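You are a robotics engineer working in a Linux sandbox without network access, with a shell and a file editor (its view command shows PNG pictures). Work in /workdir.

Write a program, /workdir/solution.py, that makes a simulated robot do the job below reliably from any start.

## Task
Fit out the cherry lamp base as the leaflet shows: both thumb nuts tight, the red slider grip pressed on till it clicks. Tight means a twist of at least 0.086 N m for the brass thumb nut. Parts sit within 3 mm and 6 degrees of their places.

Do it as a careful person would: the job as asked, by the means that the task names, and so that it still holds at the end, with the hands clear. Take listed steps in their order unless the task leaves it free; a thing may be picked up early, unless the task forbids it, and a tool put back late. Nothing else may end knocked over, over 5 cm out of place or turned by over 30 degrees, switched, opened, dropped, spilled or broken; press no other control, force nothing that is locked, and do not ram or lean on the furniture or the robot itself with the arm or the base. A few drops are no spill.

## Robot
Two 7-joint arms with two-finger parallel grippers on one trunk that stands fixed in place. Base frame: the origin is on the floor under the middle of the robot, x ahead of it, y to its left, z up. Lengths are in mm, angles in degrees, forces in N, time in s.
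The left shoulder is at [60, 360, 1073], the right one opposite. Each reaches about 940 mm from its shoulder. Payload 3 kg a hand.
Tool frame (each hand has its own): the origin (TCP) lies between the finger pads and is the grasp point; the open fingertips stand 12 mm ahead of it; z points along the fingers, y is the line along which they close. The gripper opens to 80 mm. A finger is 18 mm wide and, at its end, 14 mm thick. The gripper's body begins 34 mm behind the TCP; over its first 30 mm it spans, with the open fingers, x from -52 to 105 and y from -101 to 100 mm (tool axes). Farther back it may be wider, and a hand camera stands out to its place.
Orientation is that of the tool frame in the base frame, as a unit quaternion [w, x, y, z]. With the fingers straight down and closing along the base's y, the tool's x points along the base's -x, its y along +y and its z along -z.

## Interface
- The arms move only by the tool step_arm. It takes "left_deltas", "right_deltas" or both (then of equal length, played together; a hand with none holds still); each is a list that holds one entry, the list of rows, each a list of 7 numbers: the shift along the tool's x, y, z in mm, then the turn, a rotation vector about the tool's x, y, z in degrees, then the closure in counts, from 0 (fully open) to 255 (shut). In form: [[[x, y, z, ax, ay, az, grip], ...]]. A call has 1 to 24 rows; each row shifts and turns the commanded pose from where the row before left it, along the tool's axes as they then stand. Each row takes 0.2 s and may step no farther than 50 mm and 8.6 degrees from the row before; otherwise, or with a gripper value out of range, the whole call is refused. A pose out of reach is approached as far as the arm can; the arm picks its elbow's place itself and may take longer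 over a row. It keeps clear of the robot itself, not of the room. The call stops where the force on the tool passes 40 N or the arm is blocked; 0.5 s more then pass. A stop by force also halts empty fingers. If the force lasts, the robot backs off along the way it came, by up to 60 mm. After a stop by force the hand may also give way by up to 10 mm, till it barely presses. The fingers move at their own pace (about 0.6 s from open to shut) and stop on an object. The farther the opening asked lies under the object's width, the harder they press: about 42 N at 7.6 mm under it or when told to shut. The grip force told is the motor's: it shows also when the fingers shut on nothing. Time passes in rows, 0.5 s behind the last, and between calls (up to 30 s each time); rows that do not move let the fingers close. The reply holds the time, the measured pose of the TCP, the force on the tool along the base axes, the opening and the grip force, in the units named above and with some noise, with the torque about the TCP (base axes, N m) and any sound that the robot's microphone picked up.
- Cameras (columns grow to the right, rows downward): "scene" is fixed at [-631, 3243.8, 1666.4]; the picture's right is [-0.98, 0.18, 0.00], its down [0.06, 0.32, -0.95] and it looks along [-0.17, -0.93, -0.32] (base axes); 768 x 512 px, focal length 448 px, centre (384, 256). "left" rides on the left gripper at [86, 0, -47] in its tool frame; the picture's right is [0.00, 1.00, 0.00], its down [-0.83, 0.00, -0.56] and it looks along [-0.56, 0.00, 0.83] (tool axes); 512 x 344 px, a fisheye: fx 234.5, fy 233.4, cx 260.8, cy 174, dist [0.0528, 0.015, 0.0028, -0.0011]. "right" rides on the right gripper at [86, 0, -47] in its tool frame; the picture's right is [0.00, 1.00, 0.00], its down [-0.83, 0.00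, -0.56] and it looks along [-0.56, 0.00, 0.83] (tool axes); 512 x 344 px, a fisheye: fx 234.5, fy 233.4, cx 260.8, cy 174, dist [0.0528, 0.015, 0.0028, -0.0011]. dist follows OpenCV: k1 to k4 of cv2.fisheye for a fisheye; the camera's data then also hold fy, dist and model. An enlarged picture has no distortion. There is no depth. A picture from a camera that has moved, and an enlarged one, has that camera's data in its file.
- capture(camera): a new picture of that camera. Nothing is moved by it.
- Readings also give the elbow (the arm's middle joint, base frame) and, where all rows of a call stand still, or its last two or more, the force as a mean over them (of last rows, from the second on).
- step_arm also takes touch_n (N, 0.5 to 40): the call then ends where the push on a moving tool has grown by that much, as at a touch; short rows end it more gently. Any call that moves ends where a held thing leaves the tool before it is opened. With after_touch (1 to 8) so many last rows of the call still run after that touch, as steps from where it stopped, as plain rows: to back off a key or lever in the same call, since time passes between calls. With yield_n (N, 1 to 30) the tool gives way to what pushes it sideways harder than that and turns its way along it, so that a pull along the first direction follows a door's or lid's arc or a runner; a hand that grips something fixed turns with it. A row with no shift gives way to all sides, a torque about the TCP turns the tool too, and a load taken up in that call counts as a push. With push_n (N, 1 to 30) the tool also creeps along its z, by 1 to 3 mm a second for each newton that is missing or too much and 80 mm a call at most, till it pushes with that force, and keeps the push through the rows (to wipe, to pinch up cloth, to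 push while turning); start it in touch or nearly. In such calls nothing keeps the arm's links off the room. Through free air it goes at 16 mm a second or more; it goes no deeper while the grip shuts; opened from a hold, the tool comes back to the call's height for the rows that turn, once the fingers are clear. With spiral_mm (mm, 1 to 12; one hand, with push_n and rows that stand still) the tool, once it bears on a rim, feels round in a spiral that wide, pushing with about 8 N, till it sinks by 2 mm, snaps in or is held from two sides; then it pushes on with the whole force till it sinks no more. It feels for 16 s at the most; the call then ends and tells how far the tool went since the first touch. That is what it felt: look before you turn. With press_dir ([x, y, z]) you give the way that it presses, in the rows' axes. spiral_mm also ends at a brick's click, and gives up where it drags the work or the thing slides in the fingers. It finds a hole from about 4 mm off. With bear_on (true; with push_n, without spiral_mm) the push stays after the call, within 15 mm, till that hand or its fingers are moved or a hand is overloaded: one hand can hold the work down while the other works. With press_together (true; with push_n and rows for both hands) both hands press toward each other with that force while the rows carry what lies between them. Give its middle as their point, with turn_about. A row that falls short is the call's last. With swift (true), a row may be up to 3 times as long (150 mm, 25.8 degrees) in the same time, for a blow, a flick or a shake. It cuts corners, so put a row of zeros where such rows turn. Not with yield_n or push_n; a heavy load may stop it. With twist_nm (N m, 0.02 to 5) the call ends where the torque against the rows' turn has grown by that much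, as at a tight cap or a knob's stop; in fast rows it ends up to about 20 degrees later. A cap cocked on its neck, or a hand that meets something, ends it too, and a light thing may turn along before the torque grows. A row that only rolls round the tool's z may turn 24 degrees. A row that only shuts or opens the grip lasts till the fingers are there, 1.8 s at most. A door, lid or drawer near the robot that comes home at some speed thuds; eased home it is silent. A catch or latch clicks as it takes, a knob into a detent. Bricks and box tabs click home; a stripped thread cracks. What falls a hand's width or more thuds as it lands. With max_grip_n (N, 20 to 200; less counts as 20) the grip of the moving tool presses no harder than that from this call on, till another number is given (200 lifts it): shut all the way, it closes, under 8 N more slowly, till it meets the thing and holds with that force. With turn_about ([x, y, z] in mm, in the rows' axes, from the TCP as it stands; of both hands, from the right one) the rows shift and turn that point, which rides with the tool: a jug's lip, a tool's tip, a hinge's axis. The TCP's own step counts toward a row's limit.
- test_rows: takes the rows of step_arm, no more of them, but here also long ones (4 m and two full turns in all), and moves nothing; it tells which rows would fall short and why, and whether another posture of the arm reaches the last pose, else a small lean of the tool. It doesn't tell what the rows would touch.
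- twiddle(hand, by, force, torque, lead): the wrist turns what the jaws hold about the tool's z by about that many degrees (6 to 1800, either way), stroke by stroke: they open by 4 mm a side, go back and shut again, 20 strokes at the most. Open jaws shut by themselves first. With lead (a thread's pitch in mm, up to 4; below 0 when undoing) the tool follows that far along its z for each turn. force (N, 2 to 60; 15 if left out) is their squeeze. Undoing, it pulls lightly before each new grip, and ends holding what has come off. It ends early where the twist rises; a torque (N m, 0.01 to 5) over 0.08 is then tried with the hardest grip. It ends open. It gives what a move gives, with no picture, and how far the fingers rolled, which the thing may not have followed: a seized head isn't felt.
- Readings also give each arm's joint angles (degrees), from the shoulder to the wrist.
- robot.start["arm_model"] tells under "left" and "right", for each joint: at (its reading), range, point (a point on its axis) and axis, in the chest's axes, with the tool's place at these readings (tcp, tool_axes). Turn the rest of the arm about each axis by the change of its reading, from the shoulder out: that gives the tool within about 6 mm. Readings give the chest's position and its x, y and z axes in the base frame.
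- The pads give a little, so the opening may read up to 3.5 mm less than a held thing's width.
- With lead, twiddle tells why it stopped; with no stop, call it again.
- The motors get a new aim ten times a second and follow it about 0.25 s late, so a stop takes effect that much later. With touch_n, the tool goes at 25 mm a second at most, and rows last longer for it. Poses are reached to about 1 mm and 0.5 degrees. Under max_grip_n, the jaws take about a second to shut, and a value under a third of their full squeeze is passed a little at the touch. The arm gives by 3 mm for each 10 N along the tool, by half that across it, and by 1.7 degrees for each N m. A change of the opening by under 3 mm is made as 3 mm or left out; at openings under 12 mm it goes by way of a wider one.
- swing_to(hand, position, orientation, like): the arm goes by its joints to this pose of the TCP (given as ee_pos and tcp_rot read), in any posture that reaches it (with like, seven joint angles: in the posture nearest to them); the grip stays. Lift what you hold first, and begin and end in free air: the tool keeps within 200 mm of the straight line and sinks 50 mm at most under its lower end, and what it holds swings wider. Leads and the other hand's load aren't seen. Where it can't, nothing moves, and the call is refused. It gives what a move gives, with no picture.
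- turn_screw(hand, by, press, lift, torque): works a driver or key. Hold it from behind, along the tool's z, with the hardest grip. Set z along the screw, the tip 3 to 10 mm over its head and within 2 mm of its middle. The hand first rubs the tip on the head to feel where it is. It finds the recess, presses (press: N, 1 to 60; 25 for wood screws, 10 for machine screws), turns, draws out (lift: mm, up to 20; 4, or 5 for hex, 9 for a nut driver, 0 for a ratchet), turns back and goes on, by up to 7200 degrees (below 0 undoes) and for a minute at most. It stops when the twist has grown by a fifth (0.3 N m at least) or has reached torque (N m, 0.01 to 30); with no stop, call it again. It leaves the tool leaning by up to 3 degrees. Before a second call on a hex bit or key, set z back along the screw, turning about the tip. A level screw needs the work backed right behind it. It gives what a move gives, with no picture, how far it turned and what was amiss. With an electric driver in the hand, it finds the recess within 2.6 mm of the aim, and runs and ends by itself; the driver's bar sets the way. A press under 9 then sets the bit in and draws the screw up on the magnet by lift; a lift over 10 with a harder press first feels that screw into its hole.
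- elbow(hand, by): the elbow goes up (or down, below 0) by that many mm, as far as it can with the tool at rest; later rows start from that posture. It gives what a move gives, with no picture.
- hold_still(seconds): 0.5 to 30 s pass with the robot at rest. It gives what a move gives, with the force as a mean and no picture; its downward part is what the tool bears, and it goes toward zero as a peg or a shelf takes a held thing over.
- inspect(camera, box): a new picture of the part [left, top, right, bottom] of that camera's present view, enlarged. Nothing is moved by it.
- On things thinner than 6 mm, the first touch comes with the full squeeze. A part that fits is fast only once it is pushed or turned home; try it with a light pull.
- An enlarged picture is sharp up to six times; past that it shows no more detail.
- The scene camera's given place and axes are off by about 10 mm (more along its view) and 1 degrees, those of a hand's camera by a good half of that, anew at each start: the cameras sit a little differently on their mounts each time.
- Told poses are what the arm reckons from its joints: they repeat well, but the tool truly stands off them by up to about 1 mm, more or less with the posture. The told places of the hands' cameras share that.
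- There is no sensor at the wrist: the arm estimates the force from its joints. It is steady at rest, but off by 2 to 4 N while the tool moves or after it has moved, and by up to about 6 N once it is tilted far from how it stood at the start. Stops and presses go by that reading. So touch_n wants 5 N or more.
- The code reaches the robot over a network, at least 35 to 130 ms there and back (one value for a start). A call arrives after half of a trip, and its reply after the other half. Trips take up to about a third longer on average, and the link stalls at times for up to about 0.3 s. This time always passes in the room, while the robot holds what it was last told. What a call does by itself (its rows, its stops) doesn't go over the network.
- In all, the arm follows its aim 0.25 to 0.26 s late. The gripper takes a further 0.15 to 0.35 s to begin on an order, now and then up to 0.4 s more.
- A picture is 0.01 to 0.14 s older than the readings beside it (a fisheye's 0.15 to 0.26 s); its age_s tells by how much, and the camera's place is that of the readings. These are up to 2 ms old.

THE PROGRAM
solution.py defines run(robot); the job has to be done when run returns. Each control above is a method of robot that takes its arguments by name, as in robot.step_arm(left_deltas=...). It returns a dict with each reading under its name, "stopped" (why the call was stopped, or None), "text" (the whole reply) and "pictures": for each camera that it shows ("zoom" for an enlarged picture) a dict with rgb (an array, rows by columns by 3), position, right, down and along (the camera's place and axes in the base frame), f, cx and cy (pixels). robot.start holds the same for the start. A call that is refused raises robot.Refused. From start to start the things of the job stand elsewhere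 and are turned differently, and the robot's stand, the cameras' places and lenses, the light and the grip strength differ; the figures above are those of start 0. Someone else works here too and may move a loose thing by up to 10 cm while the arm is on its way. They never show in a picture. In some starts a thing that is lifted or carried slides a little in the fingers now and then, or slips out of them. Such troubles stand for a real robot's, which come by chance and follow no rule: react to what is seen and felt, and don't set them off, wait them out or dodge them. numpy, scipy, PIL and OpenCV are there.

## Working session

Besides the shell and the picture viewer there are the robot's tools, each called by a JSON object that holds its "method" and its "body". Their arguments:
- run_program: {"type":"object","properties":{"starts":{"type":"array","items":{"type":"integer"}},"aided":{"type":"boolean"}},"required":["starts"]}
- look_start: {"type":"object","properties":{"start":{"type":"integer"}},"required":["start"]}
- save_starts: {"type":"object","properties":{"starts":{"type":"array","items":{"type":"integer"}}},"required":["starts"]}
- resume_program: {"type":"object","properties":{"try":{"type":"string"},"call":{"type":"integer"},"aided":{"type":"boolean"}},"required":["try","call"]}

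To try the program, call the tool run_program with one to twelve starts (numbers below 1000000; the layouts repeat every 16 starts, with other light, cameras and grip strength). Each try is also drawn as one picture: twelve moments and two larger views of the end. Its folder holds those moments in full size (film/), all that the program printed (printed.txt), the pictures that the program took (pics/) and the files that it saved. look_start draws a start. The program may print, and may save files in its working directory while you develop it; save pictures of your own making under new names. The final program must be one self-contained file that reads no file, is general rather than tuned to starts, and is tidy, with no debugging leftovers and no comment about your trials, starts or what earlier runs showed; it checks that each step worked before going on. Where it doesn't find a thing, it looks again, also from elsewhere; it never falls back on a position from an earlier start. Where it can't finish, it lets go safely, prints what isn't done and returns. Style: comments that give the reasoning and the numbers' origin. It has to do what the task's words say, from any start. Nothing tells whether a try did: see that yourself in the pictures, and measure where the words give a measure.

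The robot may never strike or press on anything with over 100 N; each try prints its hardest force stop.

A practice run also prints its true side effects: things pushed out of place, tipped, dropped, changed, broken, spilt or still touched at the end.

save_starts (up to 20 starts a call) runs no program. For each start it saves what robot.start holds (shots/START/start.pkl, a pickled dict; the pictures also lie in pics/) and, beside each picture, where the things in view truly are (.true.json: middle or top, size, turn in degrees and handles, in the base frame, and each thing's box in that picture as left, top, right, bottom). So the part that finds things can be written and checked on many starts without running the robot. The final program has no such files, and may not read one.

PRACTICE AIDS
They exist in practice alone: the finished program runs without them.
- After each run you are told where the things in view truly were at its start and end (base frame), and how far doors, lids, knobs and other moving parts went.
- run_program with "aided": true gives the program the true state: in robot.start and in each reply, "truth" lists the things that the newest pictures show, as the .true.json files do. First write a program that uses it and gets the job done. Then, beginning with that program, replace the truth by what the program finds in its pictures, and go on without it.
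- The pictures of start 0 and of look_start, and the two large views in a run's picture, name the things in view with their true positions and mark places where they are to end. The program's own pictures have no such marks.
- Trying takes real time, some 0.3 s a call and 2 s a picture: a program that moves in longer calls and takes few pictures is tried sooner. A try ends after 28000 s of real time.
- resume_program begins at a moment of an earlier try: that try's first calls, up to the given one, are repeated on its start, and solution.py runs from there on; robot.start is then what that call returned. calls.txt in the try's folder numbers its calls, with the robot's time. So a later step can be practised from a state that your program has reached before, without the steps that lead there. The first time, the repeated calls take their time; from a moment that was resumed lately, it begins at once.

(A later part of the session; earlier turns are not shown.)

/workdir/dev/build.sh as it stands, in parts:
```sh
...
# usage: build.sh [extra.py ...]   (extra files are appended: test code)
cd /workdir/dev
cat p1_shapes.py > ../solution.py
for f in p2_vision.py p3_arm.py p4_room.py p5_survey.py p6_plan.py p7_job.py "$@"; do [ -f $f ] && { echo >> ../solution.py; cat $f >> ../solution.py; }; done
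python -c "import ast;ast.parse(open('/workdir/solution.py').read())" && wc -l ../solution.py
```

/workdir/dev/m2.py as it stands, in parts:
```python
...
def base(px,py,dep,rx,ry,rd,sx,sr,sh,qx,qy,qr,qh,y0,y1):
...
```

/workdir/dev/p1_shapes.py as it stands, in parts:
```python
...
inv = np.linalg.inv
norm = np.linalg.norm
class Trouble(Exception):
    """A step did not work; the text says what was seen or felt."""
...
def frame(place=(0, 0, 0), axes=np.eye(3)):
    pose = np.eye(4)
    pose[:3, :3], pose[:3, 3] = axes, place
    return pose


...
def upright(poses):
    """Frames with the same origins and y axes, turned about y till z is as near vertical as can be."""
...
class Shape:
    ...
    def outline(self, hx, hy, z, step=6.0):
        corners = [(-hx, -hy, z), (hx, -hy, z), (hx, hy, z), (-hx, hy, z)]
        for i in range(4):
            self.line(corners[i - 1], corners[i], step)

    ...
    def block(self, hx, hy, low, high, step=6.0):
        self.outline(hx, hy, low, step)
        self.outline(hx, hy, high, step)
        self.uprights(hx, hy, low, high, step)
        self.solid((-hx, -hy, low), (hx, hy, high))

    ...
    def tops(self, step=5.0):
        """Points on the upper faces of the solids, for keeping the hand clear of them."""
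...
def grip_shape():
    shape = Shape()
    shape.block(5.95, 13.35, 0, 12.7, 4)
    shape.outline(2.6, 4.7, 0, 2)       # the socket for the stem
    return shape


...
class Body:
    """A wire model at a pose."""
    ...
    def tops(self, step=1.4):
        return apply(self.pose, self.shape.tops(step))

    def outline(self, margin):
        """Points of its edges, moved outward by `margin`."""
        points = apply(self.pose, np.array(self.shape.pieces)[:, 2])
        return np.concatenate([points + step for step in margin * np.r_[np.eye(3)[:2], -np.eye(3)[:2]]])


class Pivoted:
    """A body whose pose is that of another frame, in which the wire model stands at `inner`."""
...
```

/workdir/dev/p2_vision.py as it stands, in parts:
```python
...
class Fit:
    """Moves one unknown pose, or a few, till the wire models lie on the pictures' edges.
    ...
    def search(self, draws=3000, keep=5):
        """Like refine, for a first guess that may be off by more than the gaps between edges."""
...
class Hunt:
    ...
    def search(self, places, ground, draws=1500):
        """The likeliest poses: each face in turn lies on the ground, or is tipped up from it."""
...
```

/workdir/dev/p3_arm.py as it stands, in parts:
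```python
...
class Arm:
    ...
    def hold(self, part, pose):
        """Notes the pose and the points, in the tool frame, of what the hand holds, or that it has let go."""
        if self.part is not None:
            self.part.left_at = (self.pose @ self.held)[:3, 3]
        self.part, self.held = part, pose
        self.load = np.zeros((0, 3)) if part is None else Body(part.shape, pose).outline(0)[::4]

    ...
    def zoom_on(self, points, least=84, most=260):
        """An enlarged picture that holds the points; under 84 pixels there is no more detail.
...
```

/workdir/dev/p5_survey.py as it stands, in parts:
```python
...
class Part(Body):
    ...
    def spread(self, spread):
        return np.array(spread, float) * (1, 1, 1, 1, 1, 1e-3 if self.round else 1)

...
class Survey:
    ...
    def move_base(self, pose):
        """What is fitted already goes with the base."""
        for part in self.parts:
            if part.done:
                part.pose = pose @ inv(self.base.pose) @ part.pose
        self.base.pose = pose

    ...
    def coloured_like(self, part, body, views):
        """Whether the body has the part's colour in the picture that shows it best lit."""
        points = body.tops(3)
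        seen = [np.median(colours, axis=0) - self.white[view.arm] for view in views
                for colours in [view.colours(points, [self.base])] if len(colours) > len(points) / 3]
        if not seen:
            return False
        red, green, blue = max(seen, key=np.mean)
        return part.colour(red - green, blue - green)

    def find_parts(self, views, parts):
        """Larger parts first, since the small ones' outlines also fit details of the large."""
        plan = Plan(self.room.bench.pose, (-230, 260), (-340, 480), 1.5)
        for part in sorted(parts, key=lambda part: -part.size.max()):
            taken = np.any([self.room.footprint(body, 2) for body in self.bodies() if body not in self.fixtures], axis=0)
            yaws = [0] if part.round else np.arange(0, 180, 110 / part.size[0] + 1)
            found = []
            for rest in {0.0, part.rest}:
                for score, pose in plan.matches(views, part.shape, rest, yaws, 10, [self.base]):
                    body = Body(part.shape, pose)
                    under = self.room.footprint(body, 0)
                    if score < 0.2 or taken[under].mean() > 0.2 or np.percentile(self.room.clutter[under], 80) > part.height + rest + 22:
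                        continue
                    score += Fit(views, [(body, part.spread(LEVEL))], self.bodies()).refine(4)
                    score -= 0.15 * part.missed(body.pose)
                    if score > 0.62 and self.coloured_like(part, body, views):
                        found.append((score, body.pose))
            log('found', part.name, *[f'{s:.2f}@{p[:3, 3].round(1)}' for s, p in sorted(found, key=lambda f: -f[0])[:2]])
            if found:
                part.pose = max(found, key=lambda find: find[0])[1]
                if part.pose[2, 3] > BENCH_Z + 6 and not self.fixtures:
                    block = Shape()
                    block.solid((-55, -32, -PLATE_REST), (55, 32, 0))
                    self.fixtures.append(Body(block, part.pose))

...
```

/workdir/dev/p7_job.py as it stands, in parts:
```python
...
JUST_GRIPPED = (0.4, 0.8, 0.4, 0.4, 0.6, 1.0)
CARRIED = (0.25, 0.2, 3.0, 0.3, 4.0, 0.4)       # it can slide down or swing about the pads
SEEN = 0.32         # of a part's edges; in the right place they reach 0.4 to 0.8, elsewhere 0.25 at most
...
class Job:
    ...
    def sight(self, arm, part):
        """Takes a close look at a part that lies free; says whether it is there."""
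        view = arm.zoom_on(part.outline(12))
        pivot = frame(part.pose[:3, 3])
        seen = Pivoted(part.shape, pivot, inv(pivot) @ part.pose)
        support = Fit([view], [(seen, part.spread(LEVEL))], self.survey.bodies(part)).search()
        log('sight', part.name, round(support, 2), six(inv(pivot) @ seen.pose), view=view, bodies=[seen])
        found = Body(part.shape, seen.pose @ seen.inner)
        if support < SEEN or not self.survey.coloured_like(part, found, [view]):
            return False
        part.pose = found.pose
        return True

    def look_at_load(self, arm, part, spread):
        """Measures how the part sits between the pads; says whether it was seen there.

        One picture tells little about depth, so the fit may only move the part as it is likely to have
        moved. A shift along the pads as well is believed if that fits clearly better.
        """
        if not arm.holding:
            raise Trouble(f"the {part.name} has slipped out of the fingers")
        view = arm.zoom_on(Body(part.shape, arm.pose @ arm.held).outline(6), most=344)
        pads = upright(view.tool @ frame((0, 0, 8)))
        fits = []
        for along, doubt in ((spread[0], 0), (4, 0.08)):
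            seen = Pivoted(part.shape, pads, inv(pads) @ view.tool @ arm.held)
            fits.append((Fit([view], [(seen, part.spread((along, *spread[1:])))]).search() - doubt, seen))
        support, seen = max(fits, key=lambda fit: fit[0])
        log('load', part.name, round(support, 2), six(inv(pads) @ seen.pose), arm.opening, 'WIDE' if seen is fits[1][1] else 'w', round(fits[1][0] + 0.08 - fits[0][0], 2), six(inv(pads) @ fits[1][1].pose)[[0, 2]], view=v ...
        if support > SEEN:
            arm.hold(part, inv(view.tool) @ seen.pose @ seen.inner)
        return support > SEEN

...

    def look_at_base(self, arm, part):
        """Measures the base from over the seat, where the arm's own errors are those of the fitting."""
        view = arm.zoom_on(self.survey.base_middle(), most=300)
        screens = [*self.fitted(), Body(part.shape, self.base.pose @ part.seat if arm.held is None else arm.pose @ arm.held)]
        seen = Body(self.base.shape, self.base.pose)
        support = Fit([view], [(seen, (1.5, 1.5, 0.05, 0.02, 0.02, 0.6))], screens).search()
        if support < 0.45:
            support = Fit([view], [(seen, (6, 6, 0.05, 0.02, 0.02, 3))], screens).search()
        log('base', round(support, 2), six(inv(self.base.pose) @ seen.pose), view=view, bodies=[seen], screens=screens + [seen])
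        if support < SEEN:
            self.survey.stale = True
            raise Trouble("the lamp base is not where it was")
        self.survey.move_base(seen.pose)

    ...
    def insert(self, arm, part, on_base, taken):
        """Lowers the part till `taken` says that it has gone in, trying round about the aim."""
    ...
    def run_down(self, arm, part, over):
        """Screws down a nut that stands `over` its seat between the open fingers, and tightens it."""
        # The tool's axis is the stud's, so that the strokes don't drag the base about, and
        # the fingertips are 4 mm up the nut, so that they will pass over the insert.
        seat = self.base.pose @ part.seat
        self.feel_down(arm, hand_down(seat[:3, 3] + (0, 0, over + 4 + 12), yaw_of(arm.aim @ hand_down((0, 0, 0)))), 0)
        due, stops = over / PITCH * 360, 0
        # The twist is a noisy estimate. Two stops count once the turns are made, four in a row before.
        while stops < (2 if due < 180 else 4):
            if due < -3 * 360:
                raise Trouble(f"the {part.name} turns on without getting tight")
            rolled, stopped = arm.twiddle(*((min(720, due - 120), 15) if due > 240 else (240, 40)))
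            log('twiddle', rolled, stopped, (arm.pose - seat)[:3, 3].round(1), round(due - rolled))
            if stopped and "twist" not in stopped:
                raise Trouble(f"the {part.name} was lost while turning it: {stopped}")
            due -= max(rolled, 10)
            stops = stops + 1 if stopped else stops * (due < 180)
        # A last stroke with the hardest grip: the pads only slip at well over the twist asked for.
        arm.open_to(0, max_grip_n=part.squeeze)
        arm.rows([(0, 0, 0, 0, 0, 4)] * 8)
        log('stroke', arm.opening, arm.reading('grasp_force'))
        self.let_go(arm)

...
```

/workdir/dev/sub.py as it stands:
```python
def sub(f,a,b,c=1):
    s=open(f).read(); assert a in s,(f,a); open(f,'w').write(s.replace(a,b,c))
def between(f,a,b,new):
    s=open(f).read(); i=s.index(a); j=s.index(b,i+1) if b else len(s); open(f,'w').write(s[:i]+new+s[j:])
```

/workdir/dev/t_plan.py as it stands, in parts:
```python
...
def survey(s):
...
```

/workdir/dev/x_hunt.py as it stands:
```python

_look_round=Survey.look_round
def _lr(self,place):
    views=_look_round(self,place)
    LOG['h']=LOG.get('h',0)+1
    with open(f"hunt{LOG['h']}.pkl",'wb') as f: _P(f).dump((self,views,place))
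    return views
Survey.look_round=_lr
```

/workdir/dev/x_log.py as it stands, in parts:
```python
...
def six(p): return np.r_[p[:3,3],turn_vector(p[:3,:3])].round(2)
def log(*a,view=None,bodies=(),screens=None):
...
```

```bash
cd /workdir/dev; cat > /tmp/e3.py <<'E'
import sys; sys.path.insert(0,'/workdir/dev')
from sub import *
f='p7_job.py'
between(f,'''    def look_at_load(''','''    def look_at_base''','''    def look_at_load(self, arm, part, spread, least=SEEN):
        """Measures how the part sits between the pads; returns how well it was seen, over `least`.

        One picture tells little about depth, so the fit may only move the part as it can have moved.
        """
        if not arm.holding:
            raise Trouble(f"the {part.name} has slipped out of the fingers")
        view = arm.zoom_on(Body(part.shape, arm.pose @ arm.held).outline(6), most=344)
        pads = upright(view.tool @ frame((0, 0, 8)))
        fits = []
        for allowed in [spread] + [SHIFTED] * (spread is JUST_GRIPPED):
            seen = Pivoted(part.shape, pads, inv(pads) @ view.tool @ arm.held)
            fits.append((Fit([view], [(seen, part.spread(allowed))]).search(), seen))
        support, seen = fits[0]
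        if fits[-1][0] > support + 0.08 and norm((fits[-1][1].pose - pads)[:3, 3]) > 2.5:
            support, seen = fits[-1]
        log('load', part.name, round(support, 2), six(inv(pads) @ seen.pose), arm.opening, *(['WIDE' if seen is fits[1][1] else 'w', round(fits[1][0] - fits[0][0], 2), six(inv(pads) @ fits[1][1].pose)[0]] if len(fits) > 1 else []), view=view, bodies=[seen])
        if support > SEEN:
            arm.hold(part, inv(view.tool) @ seen.pose @ seen.inner)
        return support > SEEN

    def check_load(self, arm, part):
        if not self.look_at_load(arm, part, CARRIED):
            raise Trouble(f"the {part.name} does not sit in the fingers as it should")

''')
sub(f,'''    def look_at_load(self, arm, part, spread, least=SEEN):
        """Measures how the part sits between the pads; returns how well it was seen, over `least`.
''','''    def look_at_load(self, arm, part, spread):
        """Measures how the part sits between the pads; says whether it was seen there.
''')
sub(f,'''CARRIED = (''','''SHIFTED = (4.0, 0.8, 0.4, 0.4, 0.6, 1.0)        # moved on the bench while the hand came down; needs clear proof
CARRIED = (''')
sub(f,'''        if support < SEEN or not self.survey.coloured_like(part, found, [view]):
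            return False
''','''        # A glare can take the colour from brass, so edges that leave no doubt are enough.
        if support < (SEEN if self.survey.coloured_like(part, found, [view]) else 0.55):
            return False
''')
sub(f,'''        # A last stroke with the hardest grip''','''        self.survey.move_base(frame((arm.pose - seat)[:3, 3] * (1, 1, 0)) @ self.base.pose)     # it follows the fingers
        # A last stroke with the hardest grip''')
f='p5_survey.py'
between(f,'''        """Whether the body has the part's colour''','''    def find_parts''','''        """Whether the body has the part's colour in most pictures, or in the one that shows it best lit."""
        points = body.tops(3)
        seen = [np.median(colours, axis=0) - self.white[view.arm] for view in views
                for colours in [view.colours(points, [self.base])] if len(colours) > len(points) / 3]
        votes = [part.colour(red - green, blue - green) for red, green, blue in sorted(seen, key=np.mean)]
        return len(votes) > 0 and (votes[-1] or np.mean(votes) > 0.5)

''')
f='p1_shapes.py'
sub(f,'''    shape.block(5.95, 13.35, 0, 12.7, 4)
''','''    shape.block(5.67, 13.07, 0.28, 12.42, 4)        # its rounded edges show 0.28 mm inside its faces
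''')
E
python /tmp/e3.py; ./build.sh x_log.py x_hunt.py
```

```text
2265 ../solution.py
```

{"method": "run_program", "body": {"starts": [53,54,55,56,57,58,59,60,61,62]}}

```text
start 53: the program ran to its end; ended at 848 s after 417 calls; force stops 0; side effects: none; picture: runs/040_start53/film.png
truly, at the start (base frame, mm): cherry lamp base middle [841.0, -190.0, 785.0], turned -92.0 degrees; pocket liner middle [794.0, 37.0, 753.0], turned 43.0 degrees; dimmer module middle [672.0, -20.0, 760.0], turned -29.0 degrees; dimmer insert middle [683.0, -118.0, 745.0], turned -134.0 degrees; stepped switch plate middle [842.0, -412.0, 756.0], turned 0.0 degrees; pierced dome middle [695.0, -432.0, 758.0], turned 160.0 degrees; brass thumb nut middle [635.0, -190.0, 745.0], turned 18.0 degrees; brass thumb nut middle [658.0, -312.0, 745.0], turned -138.0 degrees; slider grip middle [722.0, -206.0, 746.0], turned -102.0 degrees; small buffing block middle [637.0, 200.0, 758.0], turned -84.0 degrees; dusting brush middle [712.0, 160.0, 775.0], turned -90.0 degrees
truly, at the end (base frame, mm): cherry lamp base middle [838.0, -191.0, 785.0], turned -92.0 degrees; pocket liner middle [812.0, -190.0, 769.0], turned 88.0 degrees; dimmer module middle [811.0, -190.0, 783.0], turned 88.0 degrees; dimmer insert middle [812.0, -191.0, 791.0], turned -92.0 degrees; stepped switch plate middle [813.0, -191.0, 790.0], turned 88.0 degrees; pierced dome middle [888.0, -193.0, 804.0], turned 144.0 degrees; brass thumb nut middle [814.0, -144.0, 799.0], turned 48.0 degrees; brass thumb nut middle [810.0, -235.0, 799.0], turned -115.0 degrees; slider grip middle [811.0, -190.0, 804.0], turned -92.0 degrees
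Setback: the right arm has no clear way to [ 886. -192.  873.].
The lamp base is fitted out.

start 54: the program ran to its end; ended at 871 s after 486 calls; force stops 0; side effects: none; picture: runs/040_start54/film.png
truly, at the start (base frame, mm): cherry lamp base middle [735.0, -233.0, 785.0], turned -95.0 degrees; pocket liner middle [858.0, -22.0, 753.0], turned -151.0 degrees; dimmer module middle [782.0, 59.0, 760.0], turned -172.0 degrees; dimmer insert middle [622.0, -33.0, 745.0], turned 10.0 degrees; stepped switch plate middle [792.0, -462.0, 756.0], turned 0.0 degrees; pierced dome middle [596.0, -170.0, 758.0], turned -156.0 degrees; brass thumb nut middle [587.0, -387.0, 745.0], turned -111.0 degrees; brass thumb nut middle [612.0, -428.0, 745.0], turned -47.0 degrees; slider grip middle [703.0, -25.0, 746.0], turned 55.0 degrees; dusting brush middle [662.0, 110.0, 775.0], turned -90.0 degrees; filler wax stick middle [652.0, 170.0, 771.0], turned -90.0 degrees; sealed polish flask middle [712.0, 165.0, 776.0], turned -90.0 degrees; small buffing block middle [587.0, 150.0, 758.0], turned -84.0 degrees; sealed wax pot middle [787.0, 160.0, 757.0], turned -90.0 degrees; care caddy middle [711.0, 325.0, 755.0], turned -90.0 degrees
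truly, at the end (base frame, mm): cherry lamp base middle [735.0, -234.0, 785.0], turned -95.0 degrees; pocket liner middle [708.0, -232.0, 769.0], turned -95.0 degrees; dimmer module middle [708.0, -232.0, 783.0], turned -95.0 degrees; dimmer insert middle [708.0, -232.0, 791.0], turned 85.0 degrees; stepped switch plate middle [709.0, -232.0, 790.0], turned 85.0 degrees; pierced dome middle [784.0, -238.0, 804.0], turned -160.0 degrees; brass thumb nut middle [712.0, -186.0, 799.0], turned -64.0 degrees; brass thumb nut middle [705.0, -277.0, 799.0], turned 9.0 degrees; slider grip middle [708.0, -232.0, 804.0], turned 85.0 degrees
The lamp base is fitted out.

start 55: the program ran to its end; ended at 869 s after 459 calls; force stops 0; side effects: none; picture: runs/040_start55/film.png
truly, at the start (base frame, mm): cherry lamp base middle [746.0, -162.0, 785.0], turned -92.0 degrees; pocket liner middle [584.0, -29.0, 753.0], turned -168.0 degrees; dimmer module middle [810.0, 84.0, 760.0], turned -97.0 degrees; dimmer insert middle [659.0, -460.0, 745.0], turned 41.0 degrees; stepped switch plate middle [792.0, -409.0, 756.0], turned 6.0 degrees; pierced dome middle [589.0, -234.0, 758.0], turned -33.0 degrees; brass thumb nut middle [751.0, 6.0, 745.0], turned 87.0 degrees; brass thumb nut middle [675.0, -398.0, 745.0], turned -67.0 degrees; slider grip middle [566.0, -90.0, 746.0], turned -141.0 degrees; dusting brush middle [662.0, 160.0, 775.0], turned -90.0 degrees; small buffing block middle [587.0, 200.0, 758.0], turned -84.0 degrees; filler wax stick middle [652.0, 220.0, 771.0], turned -90.0 degrees; sealed polish flask middle [712.0, 215.0, 776.0], turned -90.0 degrees; sealed wax pot middle [787.0, 210.0, 757.0], turned -90.0 degrees
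truly, at the end (base frame, mm): cherry lamp base middle [745.0, -162.0, 785.0], turned -92.0 degrees; pocket liner middle [719.0, -161.0, 769.0], turned -92.0 degrees; dimmer module middle [718.0, -160.0, 783.0], turned -92.0 degrees; dimmer insert middle [719.0, -161.0, 791.0], turned -92.0 degrees; stepped switch plate middle [719.0, -161.0, 790.0], turned 87.0 degrees; pierced dome middle [795.0, -163.0, 804.0], turned -35.0 degrees; brass thumb nut middle [717.0, -207.0, 799.0], turned 46.0 degrees; brass thumb nut middle [721.0, -115.0, 799.0], turned -21.0 degrees; slider grip middle [718.0, -160.0, 804.0], turned -92.0 degrees
The lamp base is fitted out.

start 56: the program ran to its end; ended at 1144 s after 652 calls; force stops 0; side effects: none; picture: runs/040_start56/film.png
truly, at the start (base frame, mm): cherry lamp base middle [803.0, -196.0, 785.0], turned -91.0 degrees; pocket liner middle [824.0, 60.0, 753.0], turned -65.0 degrees; dimmer module middle [716.0, 73.0, 760.0], turned -17.0 degrees; dimmer insert middle [603.0, 54.0, 745.0], turned -3.0 degrees; stepped switch plate middle [792.0, -412.0, 756.0], turned 0.0 degrees; pierced dome middle [589.0, -227.0, 758.0], turned -58.0 degrees; brass thumb nut middle [597.0, -287.0, 745.0], turned 169.0 degrees; brass thumb nut middle [636.0, -66.0, 745.0], turned -149.0 degrees; slider grip middle [675.0, -132.0, 746.0], turned 52.0 degrees; small buffing block middle [587.0, 200.0, 758.0], turned -84.0 degrees; dusting brush middle [662.0, 160.0, 775.0], turned -90.0 degrees; filler wax stick middle [652.0, 220.0, 771.0], turned -90.0 degrees; sealed polish flask middle [712.0, 215.0, 776.0], turned -90.0 degrees; sealed wax pot middle [787.0, 210.0, 757.0], turned -90.0 degrees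; care caddy middle [711.0, 375.0, 755.0], turned -90.0 degrees
truly, at the end (base frame, mm): cherry lamp base middle [801.0, -198.0, 785.0], turned -90.0 degrees; pocket liner middle [775.0, -198.0, 769.0], turned 90.0 degrees; dimmer module middle [775.0, -198.0, 783.0], turned 90.0 degrees; dimmer insert middle [776.0, -198.0, 791.0], turned 90.0 degrees; stepped switch plate middle [776.0, -199.0, 790.0], turned -91.0 degrees; pierced dome middle [851.0, -198.0, 804.0], turned -58.0 degrees; brass thumb nut middle [776.0, -152.0, 799.0], turned -93.0 degrees; brass thumb nut middle [775.0, -244.0, 799.0], turned -141.0 degrees; slider grip middle [775.0, -198.0, 804.0], turned 89.0 degrees
Setback: the left hand was stopped on its way up: stopped in row 5 (left hand): the held thing left the tool; the commanded pose is now the measured one.
Setback: the switch plate does not go into its place.
The lamp base is fitted out.

start 57: the program ran to its end; ended at 4516 s after 2067 calls; force stops 0; side effects: none; picture: runs/040_start57/film.png
truly, at the start (base frame, mm): cherry lamp base middle [763.0, -189.0, 785.0], turned -89.0 degrees; pocket liner middle [858.0, 10.0, 753.0], turned 128.0 degrees; dimmer module middle [663.0, 14.0, 760.0], turned -28.0 degrees; dimmer insert middle [593.0, -112.0, 745.0], turned 132.0 degrees; stepped switch plate middle [790.0, -411.0, 756.0], turned -1.0 degrees; pierced dome middle [644.0, -379.0, 758.0], turned -75.0 degrees; brass thumb nut middle [595.0, -262.0, 745.0], turned 98.0 degrees; slider grip middle [788.0, 44.0, 746.0], turned -162.0 degrees; small buffing block middle [587.0, 200.0, 758.0], turned -84.0 degrees; dusting brush middle [662.0, 160.0, 775.0], turned -90.0 degrees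; filler wax stick middle [652.0, 220.0, 771.0], turned -90.0 degrees; sealed polish flask middle [712.0, 215.0, 776.0], turned -90.0 degrees; sealed wax pot middle [787.0, 210.0, 757.0], turned -90.0 degrees; care caddy middle [711.0, 375.0, 755.0], turned -90.0 degrees
truly, at the end (base frame, mm): cherry lamp base middle [760.0, -181.0, 785.0], turned -75.0 degrees; dimmer module middle [734.0, -187.0, 783.0], turned -75.0 degrees; dimmer insert middle [734.0, -188.0, 791.0], turned 106.0 degrees; stepped switch plate middle [734.0, -188.0, 790.0], turned -74.0 degrees; pierced dome middle [644.0, -379.0, 758.0], turned -75.0 degrees; brass thumb nut middle [893.0, -233.0, 745.0], turned -76.0 degrees; brass thumb nut middle [723.0, -143.0, 799.0], turned 162.0 degrees; slider grip middle [788.0, 44.0, 746.0], turned -162.0 degrees
Setback: the thumb nut was lost while turning it: the grip shut on nothing.
Setback: the right hand was stopped on its way up: stopped in row 3 (right hand): the force on the tool changed by as much as was asked; the commanded pose now lies on the row's line, as far along as the tool got.
Setback: the right hand was stopped on its way up: stopped in row 4 (right hand): the force on the tool changed by as much as was asked; the commanded pose now lies on the row's line, as far along as the tool got.
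Setback: the right arm was stopped on its way: stopped (right hand): the held thing left the tool; the commanded pose is now the measured one.
Setback: the right hand was stopped on its way up: stopped in row 3 (right hand): the force on the tool changed by as much as was asked; the commanded pose now lies on the row's line, as far along as the tool got.
Setback: no hand has the room and the reach to take the thumb nut.
Setback: no hand has the room and the reach to take the thumb nut.
Setback: no hand has the room and the reach to take the thumb nut.
Setback: no hand has the room and the reach to take the thumb nut.
Setback: the fingers closed to 0.0 mm on the thumb nut, not to 10.7.
Setback: the fingers closed to 0.0 mm on the thumb nut, not to 10.7.
Setback: the fingers closed to 0.0 mm on the thumb nut, not to 10.7.
Setback: the thumb nut is never where it was seen.
Setback: the fingers closed to 0.0 mm on the thumb nut, not to 10.7.
Not done: thumb nut, slider grip, pierced dome.

start 58: the program ran to its end; ended at 857 s after 415 calls; force stops 0; side effects: none; picture: runs/040_start58/film.png
truly, at the start (base frame, mm): cherry lamp base middle [803.0, -171.0, 785.0], turned -94.0 degrees; pocket liner middle [870.0, 133.0, 753.0], turned -44.0 degrees; dimmer module middle [747.0, 68.0, 760.0], turned 59.0 degrees; dimmer insert middle [635.0, -120.0, 745.0], turned -101.0 degrees; stepped switch plate middle [842.0, -412.0, 756.0], turned 0.0 degrees; pierced dome middle [579.0, -228.0, 758.0], turned 96.0 degrees; brass thumb nut middle [636.0, -48.0, 745.0], turned 174.0 degrees; brass thumb nut middle [739.0, -369.0, 745.0], turned 144.0 degrees; slider grip middle [635.0, -303.0, 746.0], turned 128.0 degrees; small buffing block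 middle [637.0, 200.0, 758.0], turned -84.0 degrees
truly, at the end (base frame, mm): cherry lamp base middle [802.0, -171.0, 785.0], turned -94.0 degrees; pocket liner middle [777.0, -170.0, 769.0], turned -94.0 degrees; dimmer module middle [775.0, -169.0, 783.0], turned -94.0 degrees; dimmer insert middle [775.0, -170.0, 791.0], turned -94.0 degrees; stepped switch plate middle [776.0, -170.0, 790.0], turned 86.0 degrees; pierced dome middle [852.0, -175.0, 804.0], turned 92.0 degrees; brass thumb nut middle [779.0, -123.0, 799.0], turned -138.0 degrees; brass thumb nut middle [773.0, -215.0, 799.0], turned 142.0 degrees; slider grip middle [775.0, -169.0, 804.0], turned 86.0 degrees
The lamp base is fitted out.

start 59: the program ran to its end; ended at 1179 s after 590 calls; force stops 0; side effects: none; picture: runs/040_start59/film.png
truly, at the start (base frame, mm): cherry lamp base middle [772.0, -190.0, 785.0], turned -90.0 degrees; pocket liner middle [761.0, 130.0, 753.0], turned 176.0 degrees; dimmer module middle [771.0, 15.0, 760.0], turned -143.0 degrees; dimmer insert middle [880.0, 117.0, 745.0], turned -66.0 degrees; stepped switch plate middle [792.0, -412.0, 756.0], turned 0.0 degrees; pierced dome middle [613.0, -344.0, 758.0], turned -161.0 degrees; brass thumb nut middle [602.0, -178.0, 745.0], turned 70.0 degrees; brass thumb nut middle [885.0, -322.0, 745.0], turned 45.0 degrees; slider grip middle [636.0, -254.0, 746.0], turned -78.0 degrees; small buffing block middle [587.0, 200.0, 758.0], turned -84.0 degrees; dusting brush middle [662.0, 160.0, 775.0], turned -90.0 degrees; filler wax stick middle [652.0, 220.0, 771.0], turned -90.0 degrees
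truly, at the end (base frame, mm): cherry lamp base middle [771.0, -190.0, 785.0], turned -90.0 degrees; pocket liner middle [745.0, -191.0, 769.0], turned 90.0 degrees; dimmer module middle [745.0, -190.0, 783.0], turned 90.0 degrees; dimmer insert middle [745.0, -189.0, 791.0], turned -90.0 degrees; stepped switch plate middle [745.0, -190.0, 790.0], turned -90.0 degrees; pierced dome middle [821.0, -190.0, 804.0], turned -161.0 degrees; brass thumb nut middle [745.0, -145.0, 799.0], turned 115.0 degrees; brass thumb nut middle [745.0, -237.0, 799.0], turned 62.0 degrees; slider grip middle [745.0, -190.0, 804.0], turned -90.0 degrees
Setback: the left hand was stopped on its way up: stopped in row 5 (left hand): the held thing left the tool; the commanded pose is now the measured one.
Setback: the right hand was stopped on its way up: stopped in row 5 (right hand): the held thing left the tool; the commanded pose is now the measured one.
The lamp base is fitted out.

start 60: the program ran to its end; ended at 1100 s after 556 calls; force stops 0; side effects: none; picture: runs/040_start60/film.png
truly, at the start (base frame, mm): cherry lamp base middle [750.0, -203.0, 785.0], turned -84.0 degrees; pocket liner middle [714.0, 90.0, 753.0], turned 65.0 degrees; dimmer module middle [591.0, 68.0, 760.0], turned 79.0 degrees; dimmer insert middle [879.0, 103.0, 745.0], turned 126.0 degrees; stepped switch plate middle [791.0, -415.0, 756.0], turned -4.0 degrees; pierced dome middle [585.0, -275.0, 758.0], turned 42.0 degrees; brass thumb nut middle [589.0, -19.0, 745.0], turned 100.0 degrees; brass thumb nut middle [754.0, -484.0, 745.0], turned -73.0 degrees; slider grip middle [850.0, -32.0, 746.0], turned 84.0 degrees; small buffing block middle [587.0,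 200.0, 758.0], turned -84.0 degrees; dusting brush middle [662.0, 160.0, 775.0], turned -90.0 degrees; filler wax stick middle [652.0, 220.0, 771.0], turned -90.0 degrees; sealed polish flask middle [712.0, 215.0, 776.0], turned -90.0 degrees; sealed wax pot middle [787.0, 210.0, 757.0], turned -90.0 degrees
truly, at the end (base frame, mm): cherry lamp base middle [749.0, -203.0, 785.0], turned -84.0 degrees; pocket liner middle [723.0, -206.0, 769.0], turned -83.0 degrees; dimmer module middle [723.0, -206.0, 783.0], turned -84.0 degrees; dimmer insert middle [723.0, -206.0, 791.0], turned 96.0 degrees; stepped switch plate middle [724.0, -207.0, 790.0], turned -84.0 degrees; pierced dome middle [799.0, -197.0, 804.0], turned 49.0 degrees; brass thumb nut middle [718.0, -161.0, 799.0], turned 161.0 degrees; brass thumb nut middle [728.0, -252.0, 799.0], turned 49.0 degrees; slider grip middle [723.0, -206.0, 804.0], turned -84.0 degrees
Setback: the right arm was stopped on its way: stopped (right hand): the held thing left the tool; the commanded pose is now the measured one.
Setback: the right arm was stopped on its way: stopped (right hand): the held thing left the tool; the commanded pose is now the measured one.
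The lamp base is fitted out.

start 61: the program ran to its end; ended at 918 s after 523 calls; force stops 0; side effects: none; picture: runs/040_start61/film.png
truly, at the start (base frame, mm): cherry lamp base middle [757.0, 320.0, 785.0], turned -43.0 degrees; pocket liner middle [506.0, 294.0, 753.0], turned -18.0 degrees; dimmer module middle [554.0, 472.0, 760.0], turned -85.0 degrees; dimmer insert middle [427.0, 398.0, 745.0], turned -119.0 degrees; stepped switch plate middle [922.0, 198.0, 756.0], turned 45.0 degrees; pierced dome middle [838.0, 48.0, 758.0], turned -150.0 degrees; brass thumb nut middle [733.0, 163.0, 745.0], turned -168.0 degrees; brass thumb nut middle [768.0, 114.0, 745.0], turned 43.0 degrees; slider grip middle [661.0, 119.0, 746.0], turned -11.0 degrees; dusting brush middle [426.0, 511.0, 775.0], turned -45.0 degrees; sealed polish flask middle [422.0, 585.0, 776.0], turned -45.0 degrees; filler wax stick middle [376.0, 546.0, 771.0], turned -45.0 degrees; small buffing block middle [344.0, 486.0, 758.0], turned -39.0 degrees; sealed wax pot middle [479.0, 634.0, 757.0], turned -45.0 degrees; leaflet middle [833.0, 543.0, 873.0], turned -44.0 degrees
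truly, at the end (base frame, mm): cherry lamp base middle [755.0, 316.0, 785.0], turned -44.0 degrees; pocket liner middle [738.0, 296.0, 769.0], turned -44.0 degrees; dimmer module middle [737.0, 297.0, 783.0], turned 136.0 degrees; dimmer insert middle [738.0, 297.0, 791.0], turned 137.0 degrees; stepped switch plate middle [738.0, 298.0, 790.0], turned -44.0 degrees; pierced dome middle [790.0, 351.0, 804.0], turned -89.0 degrees; brass thumb nut middle [771.0, 266.0, 799.0], turned 149.0 degrees; brass thumb nut middle [704.0, 329.0, 799.0], turned 43.0 degrees; slider grip middle [737.0, 297.0, 804.0], turned -43.0 degrees; dusting brush middle [426.0, 511.0, 775.0], turned -45.0 degrees; filler wax stick middle [376.0, 546.0, 771.0], turned -45.0 degrees; sealed polish flask middle [422.0, 585.0, 776.0], turned -45.0 degrees; small buffing block middle [344.0, 486.0, 758.0], turned -39.0 degrees; sealed wax pot middle [479.0, 634.0, 757.0], turned -45.0 degrees; care caddy middle [308.0, 697.0, 755.0], turned -45.0 degrees
Setback: the thumb nut does not sit in the fingers as it should.
The lamp base is fitted out.

start 62: the program ran to its end; ended at 962 s after 516 calls; force stops 0; side effects: none; picture: runs/040_start62/film.png
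truly, at the start (base frame, mm): cherry lamp base middle [751.0, -192.0, 785.0], turned -85.0 degrees; pocket liner middle [821.0, 13.0, 753.0], turned 2.0 degrees; dimmer module middle [721.0, 67.0, 760.0], turned -75.0 degrees; dimmer insert middle [574.0, -1.0, 745.0], turned -84.0 degrees; stepped switch plate middle [792.0, -415.0, 756.0], turned 6.0 degrees; pierced dome middle [575.0, -211.0, 758.0], turned -176.0 degrees; brass thumb nut middle [765.0, -371.0, 745.0], turned 84.0 degrees; brass thumb nut middle [649.0, -507.0, 745.0], turned -170.0 degrees; slider grip middle [665.0, -413.0, 746.0], turned 104.0 degrees; dusting brush middle [662.0, 160.0, 775.0], turned -90.0 degrees; small buffing block middle [587.0, 200.0, 758.0], turned -84.0 degrees; filler wax stick middle [652.0, 220.0, 771.0], turned -90.0 degrees; sealed polish flask middle [712.0, 215.0, 776.0], turned -90.0 degrees; sealed wax pot middle [787.0, 210.0, 757.0], turned -90.0 degrees
truly, at the end (base frame, mm): cherry lamp base middle [749.0, -193.0, 785.0], turned -85.0 degrees; dimmer module middle [723.0, -195.0, 783.0], turned 95.0 degrees; dimmer insert middle [724.0, -195.0, 791.0], turned -84.0 degrees; stepped switch plate middle [723.0, -196.0, 790.0], turned -84.0 degrees; pierced dome middle [798.0, -188.0, 804.0], turned -170.0 degrees; brass thumb nut middle [727.0, -241.0, 799.0], turned -134.0 degrees; brass thumb nut middle [719.0, -150.0, 799.0], turned -26.0 degrees; slider grip middle [723.0, -195.0, 804.0], turned 95.0 degrees
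The lamp base is fitted out.
```

```bash
cd /workdir/dev; wc -l p*.py x_*.py; cat build.sh lg.sh; ls ../runs | tail -15
```

```text
   379 p1_shapes.py
   400 p2_vision.py
   242 p3_arm.py
   207 p4_room.py
   384 p5_survey.py
   193 p6_plan.py
   398 p7_job.py
    31 x_drop.py
    23 x_hand.py
     8 x_hunt.py
    46 x_log.py
     5 x_resume.py
    26 x_scan.py
    21 x_slip.py
    20 x_t1.py
    10 x_t2.py
    16 x_t3.py
    28 x_t4.py
    27 x_t5.py
  2464 total
#!/bin/bash
# usage: build.sh [extra.py ...]   (extra files are appended: test code)
cd /workdir/dev
cat p1_shapes.py > ../solution.py
for f in p2_vision.py p3_arm.py p4_room.py p5_survey.py p6_plan.py p7_job.py "$@"; do [ -f $f ] && { echo >> ../solution.py; cat $f >> ../solution.py; }; done
python -c "import ast;ast.parse(open('/workdir/solution.py').read())" && wc -l ../solution.py
#!/bin/bash
# compact log: lg.sh RUN START [grep-v pattern]
grep -vE "\] (hunt |hunted|found|stroke|closed|${3:-zzzz})" /workdir/runs/$(printf %03d $1)_start$2/log.txt | sed -E 's/ +/ /g; s/\[ /[/g; s/array//; s/-0\.( |\])/0\1/g' | cut -c1-${W:-170}
039_start47
039_start48
039_start49
039_start51
039_start52
040_start53
040_start54
040_start55
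040_start56
040_start57
040_start58
040_start59
040_start60
040_start61
040_start62
```

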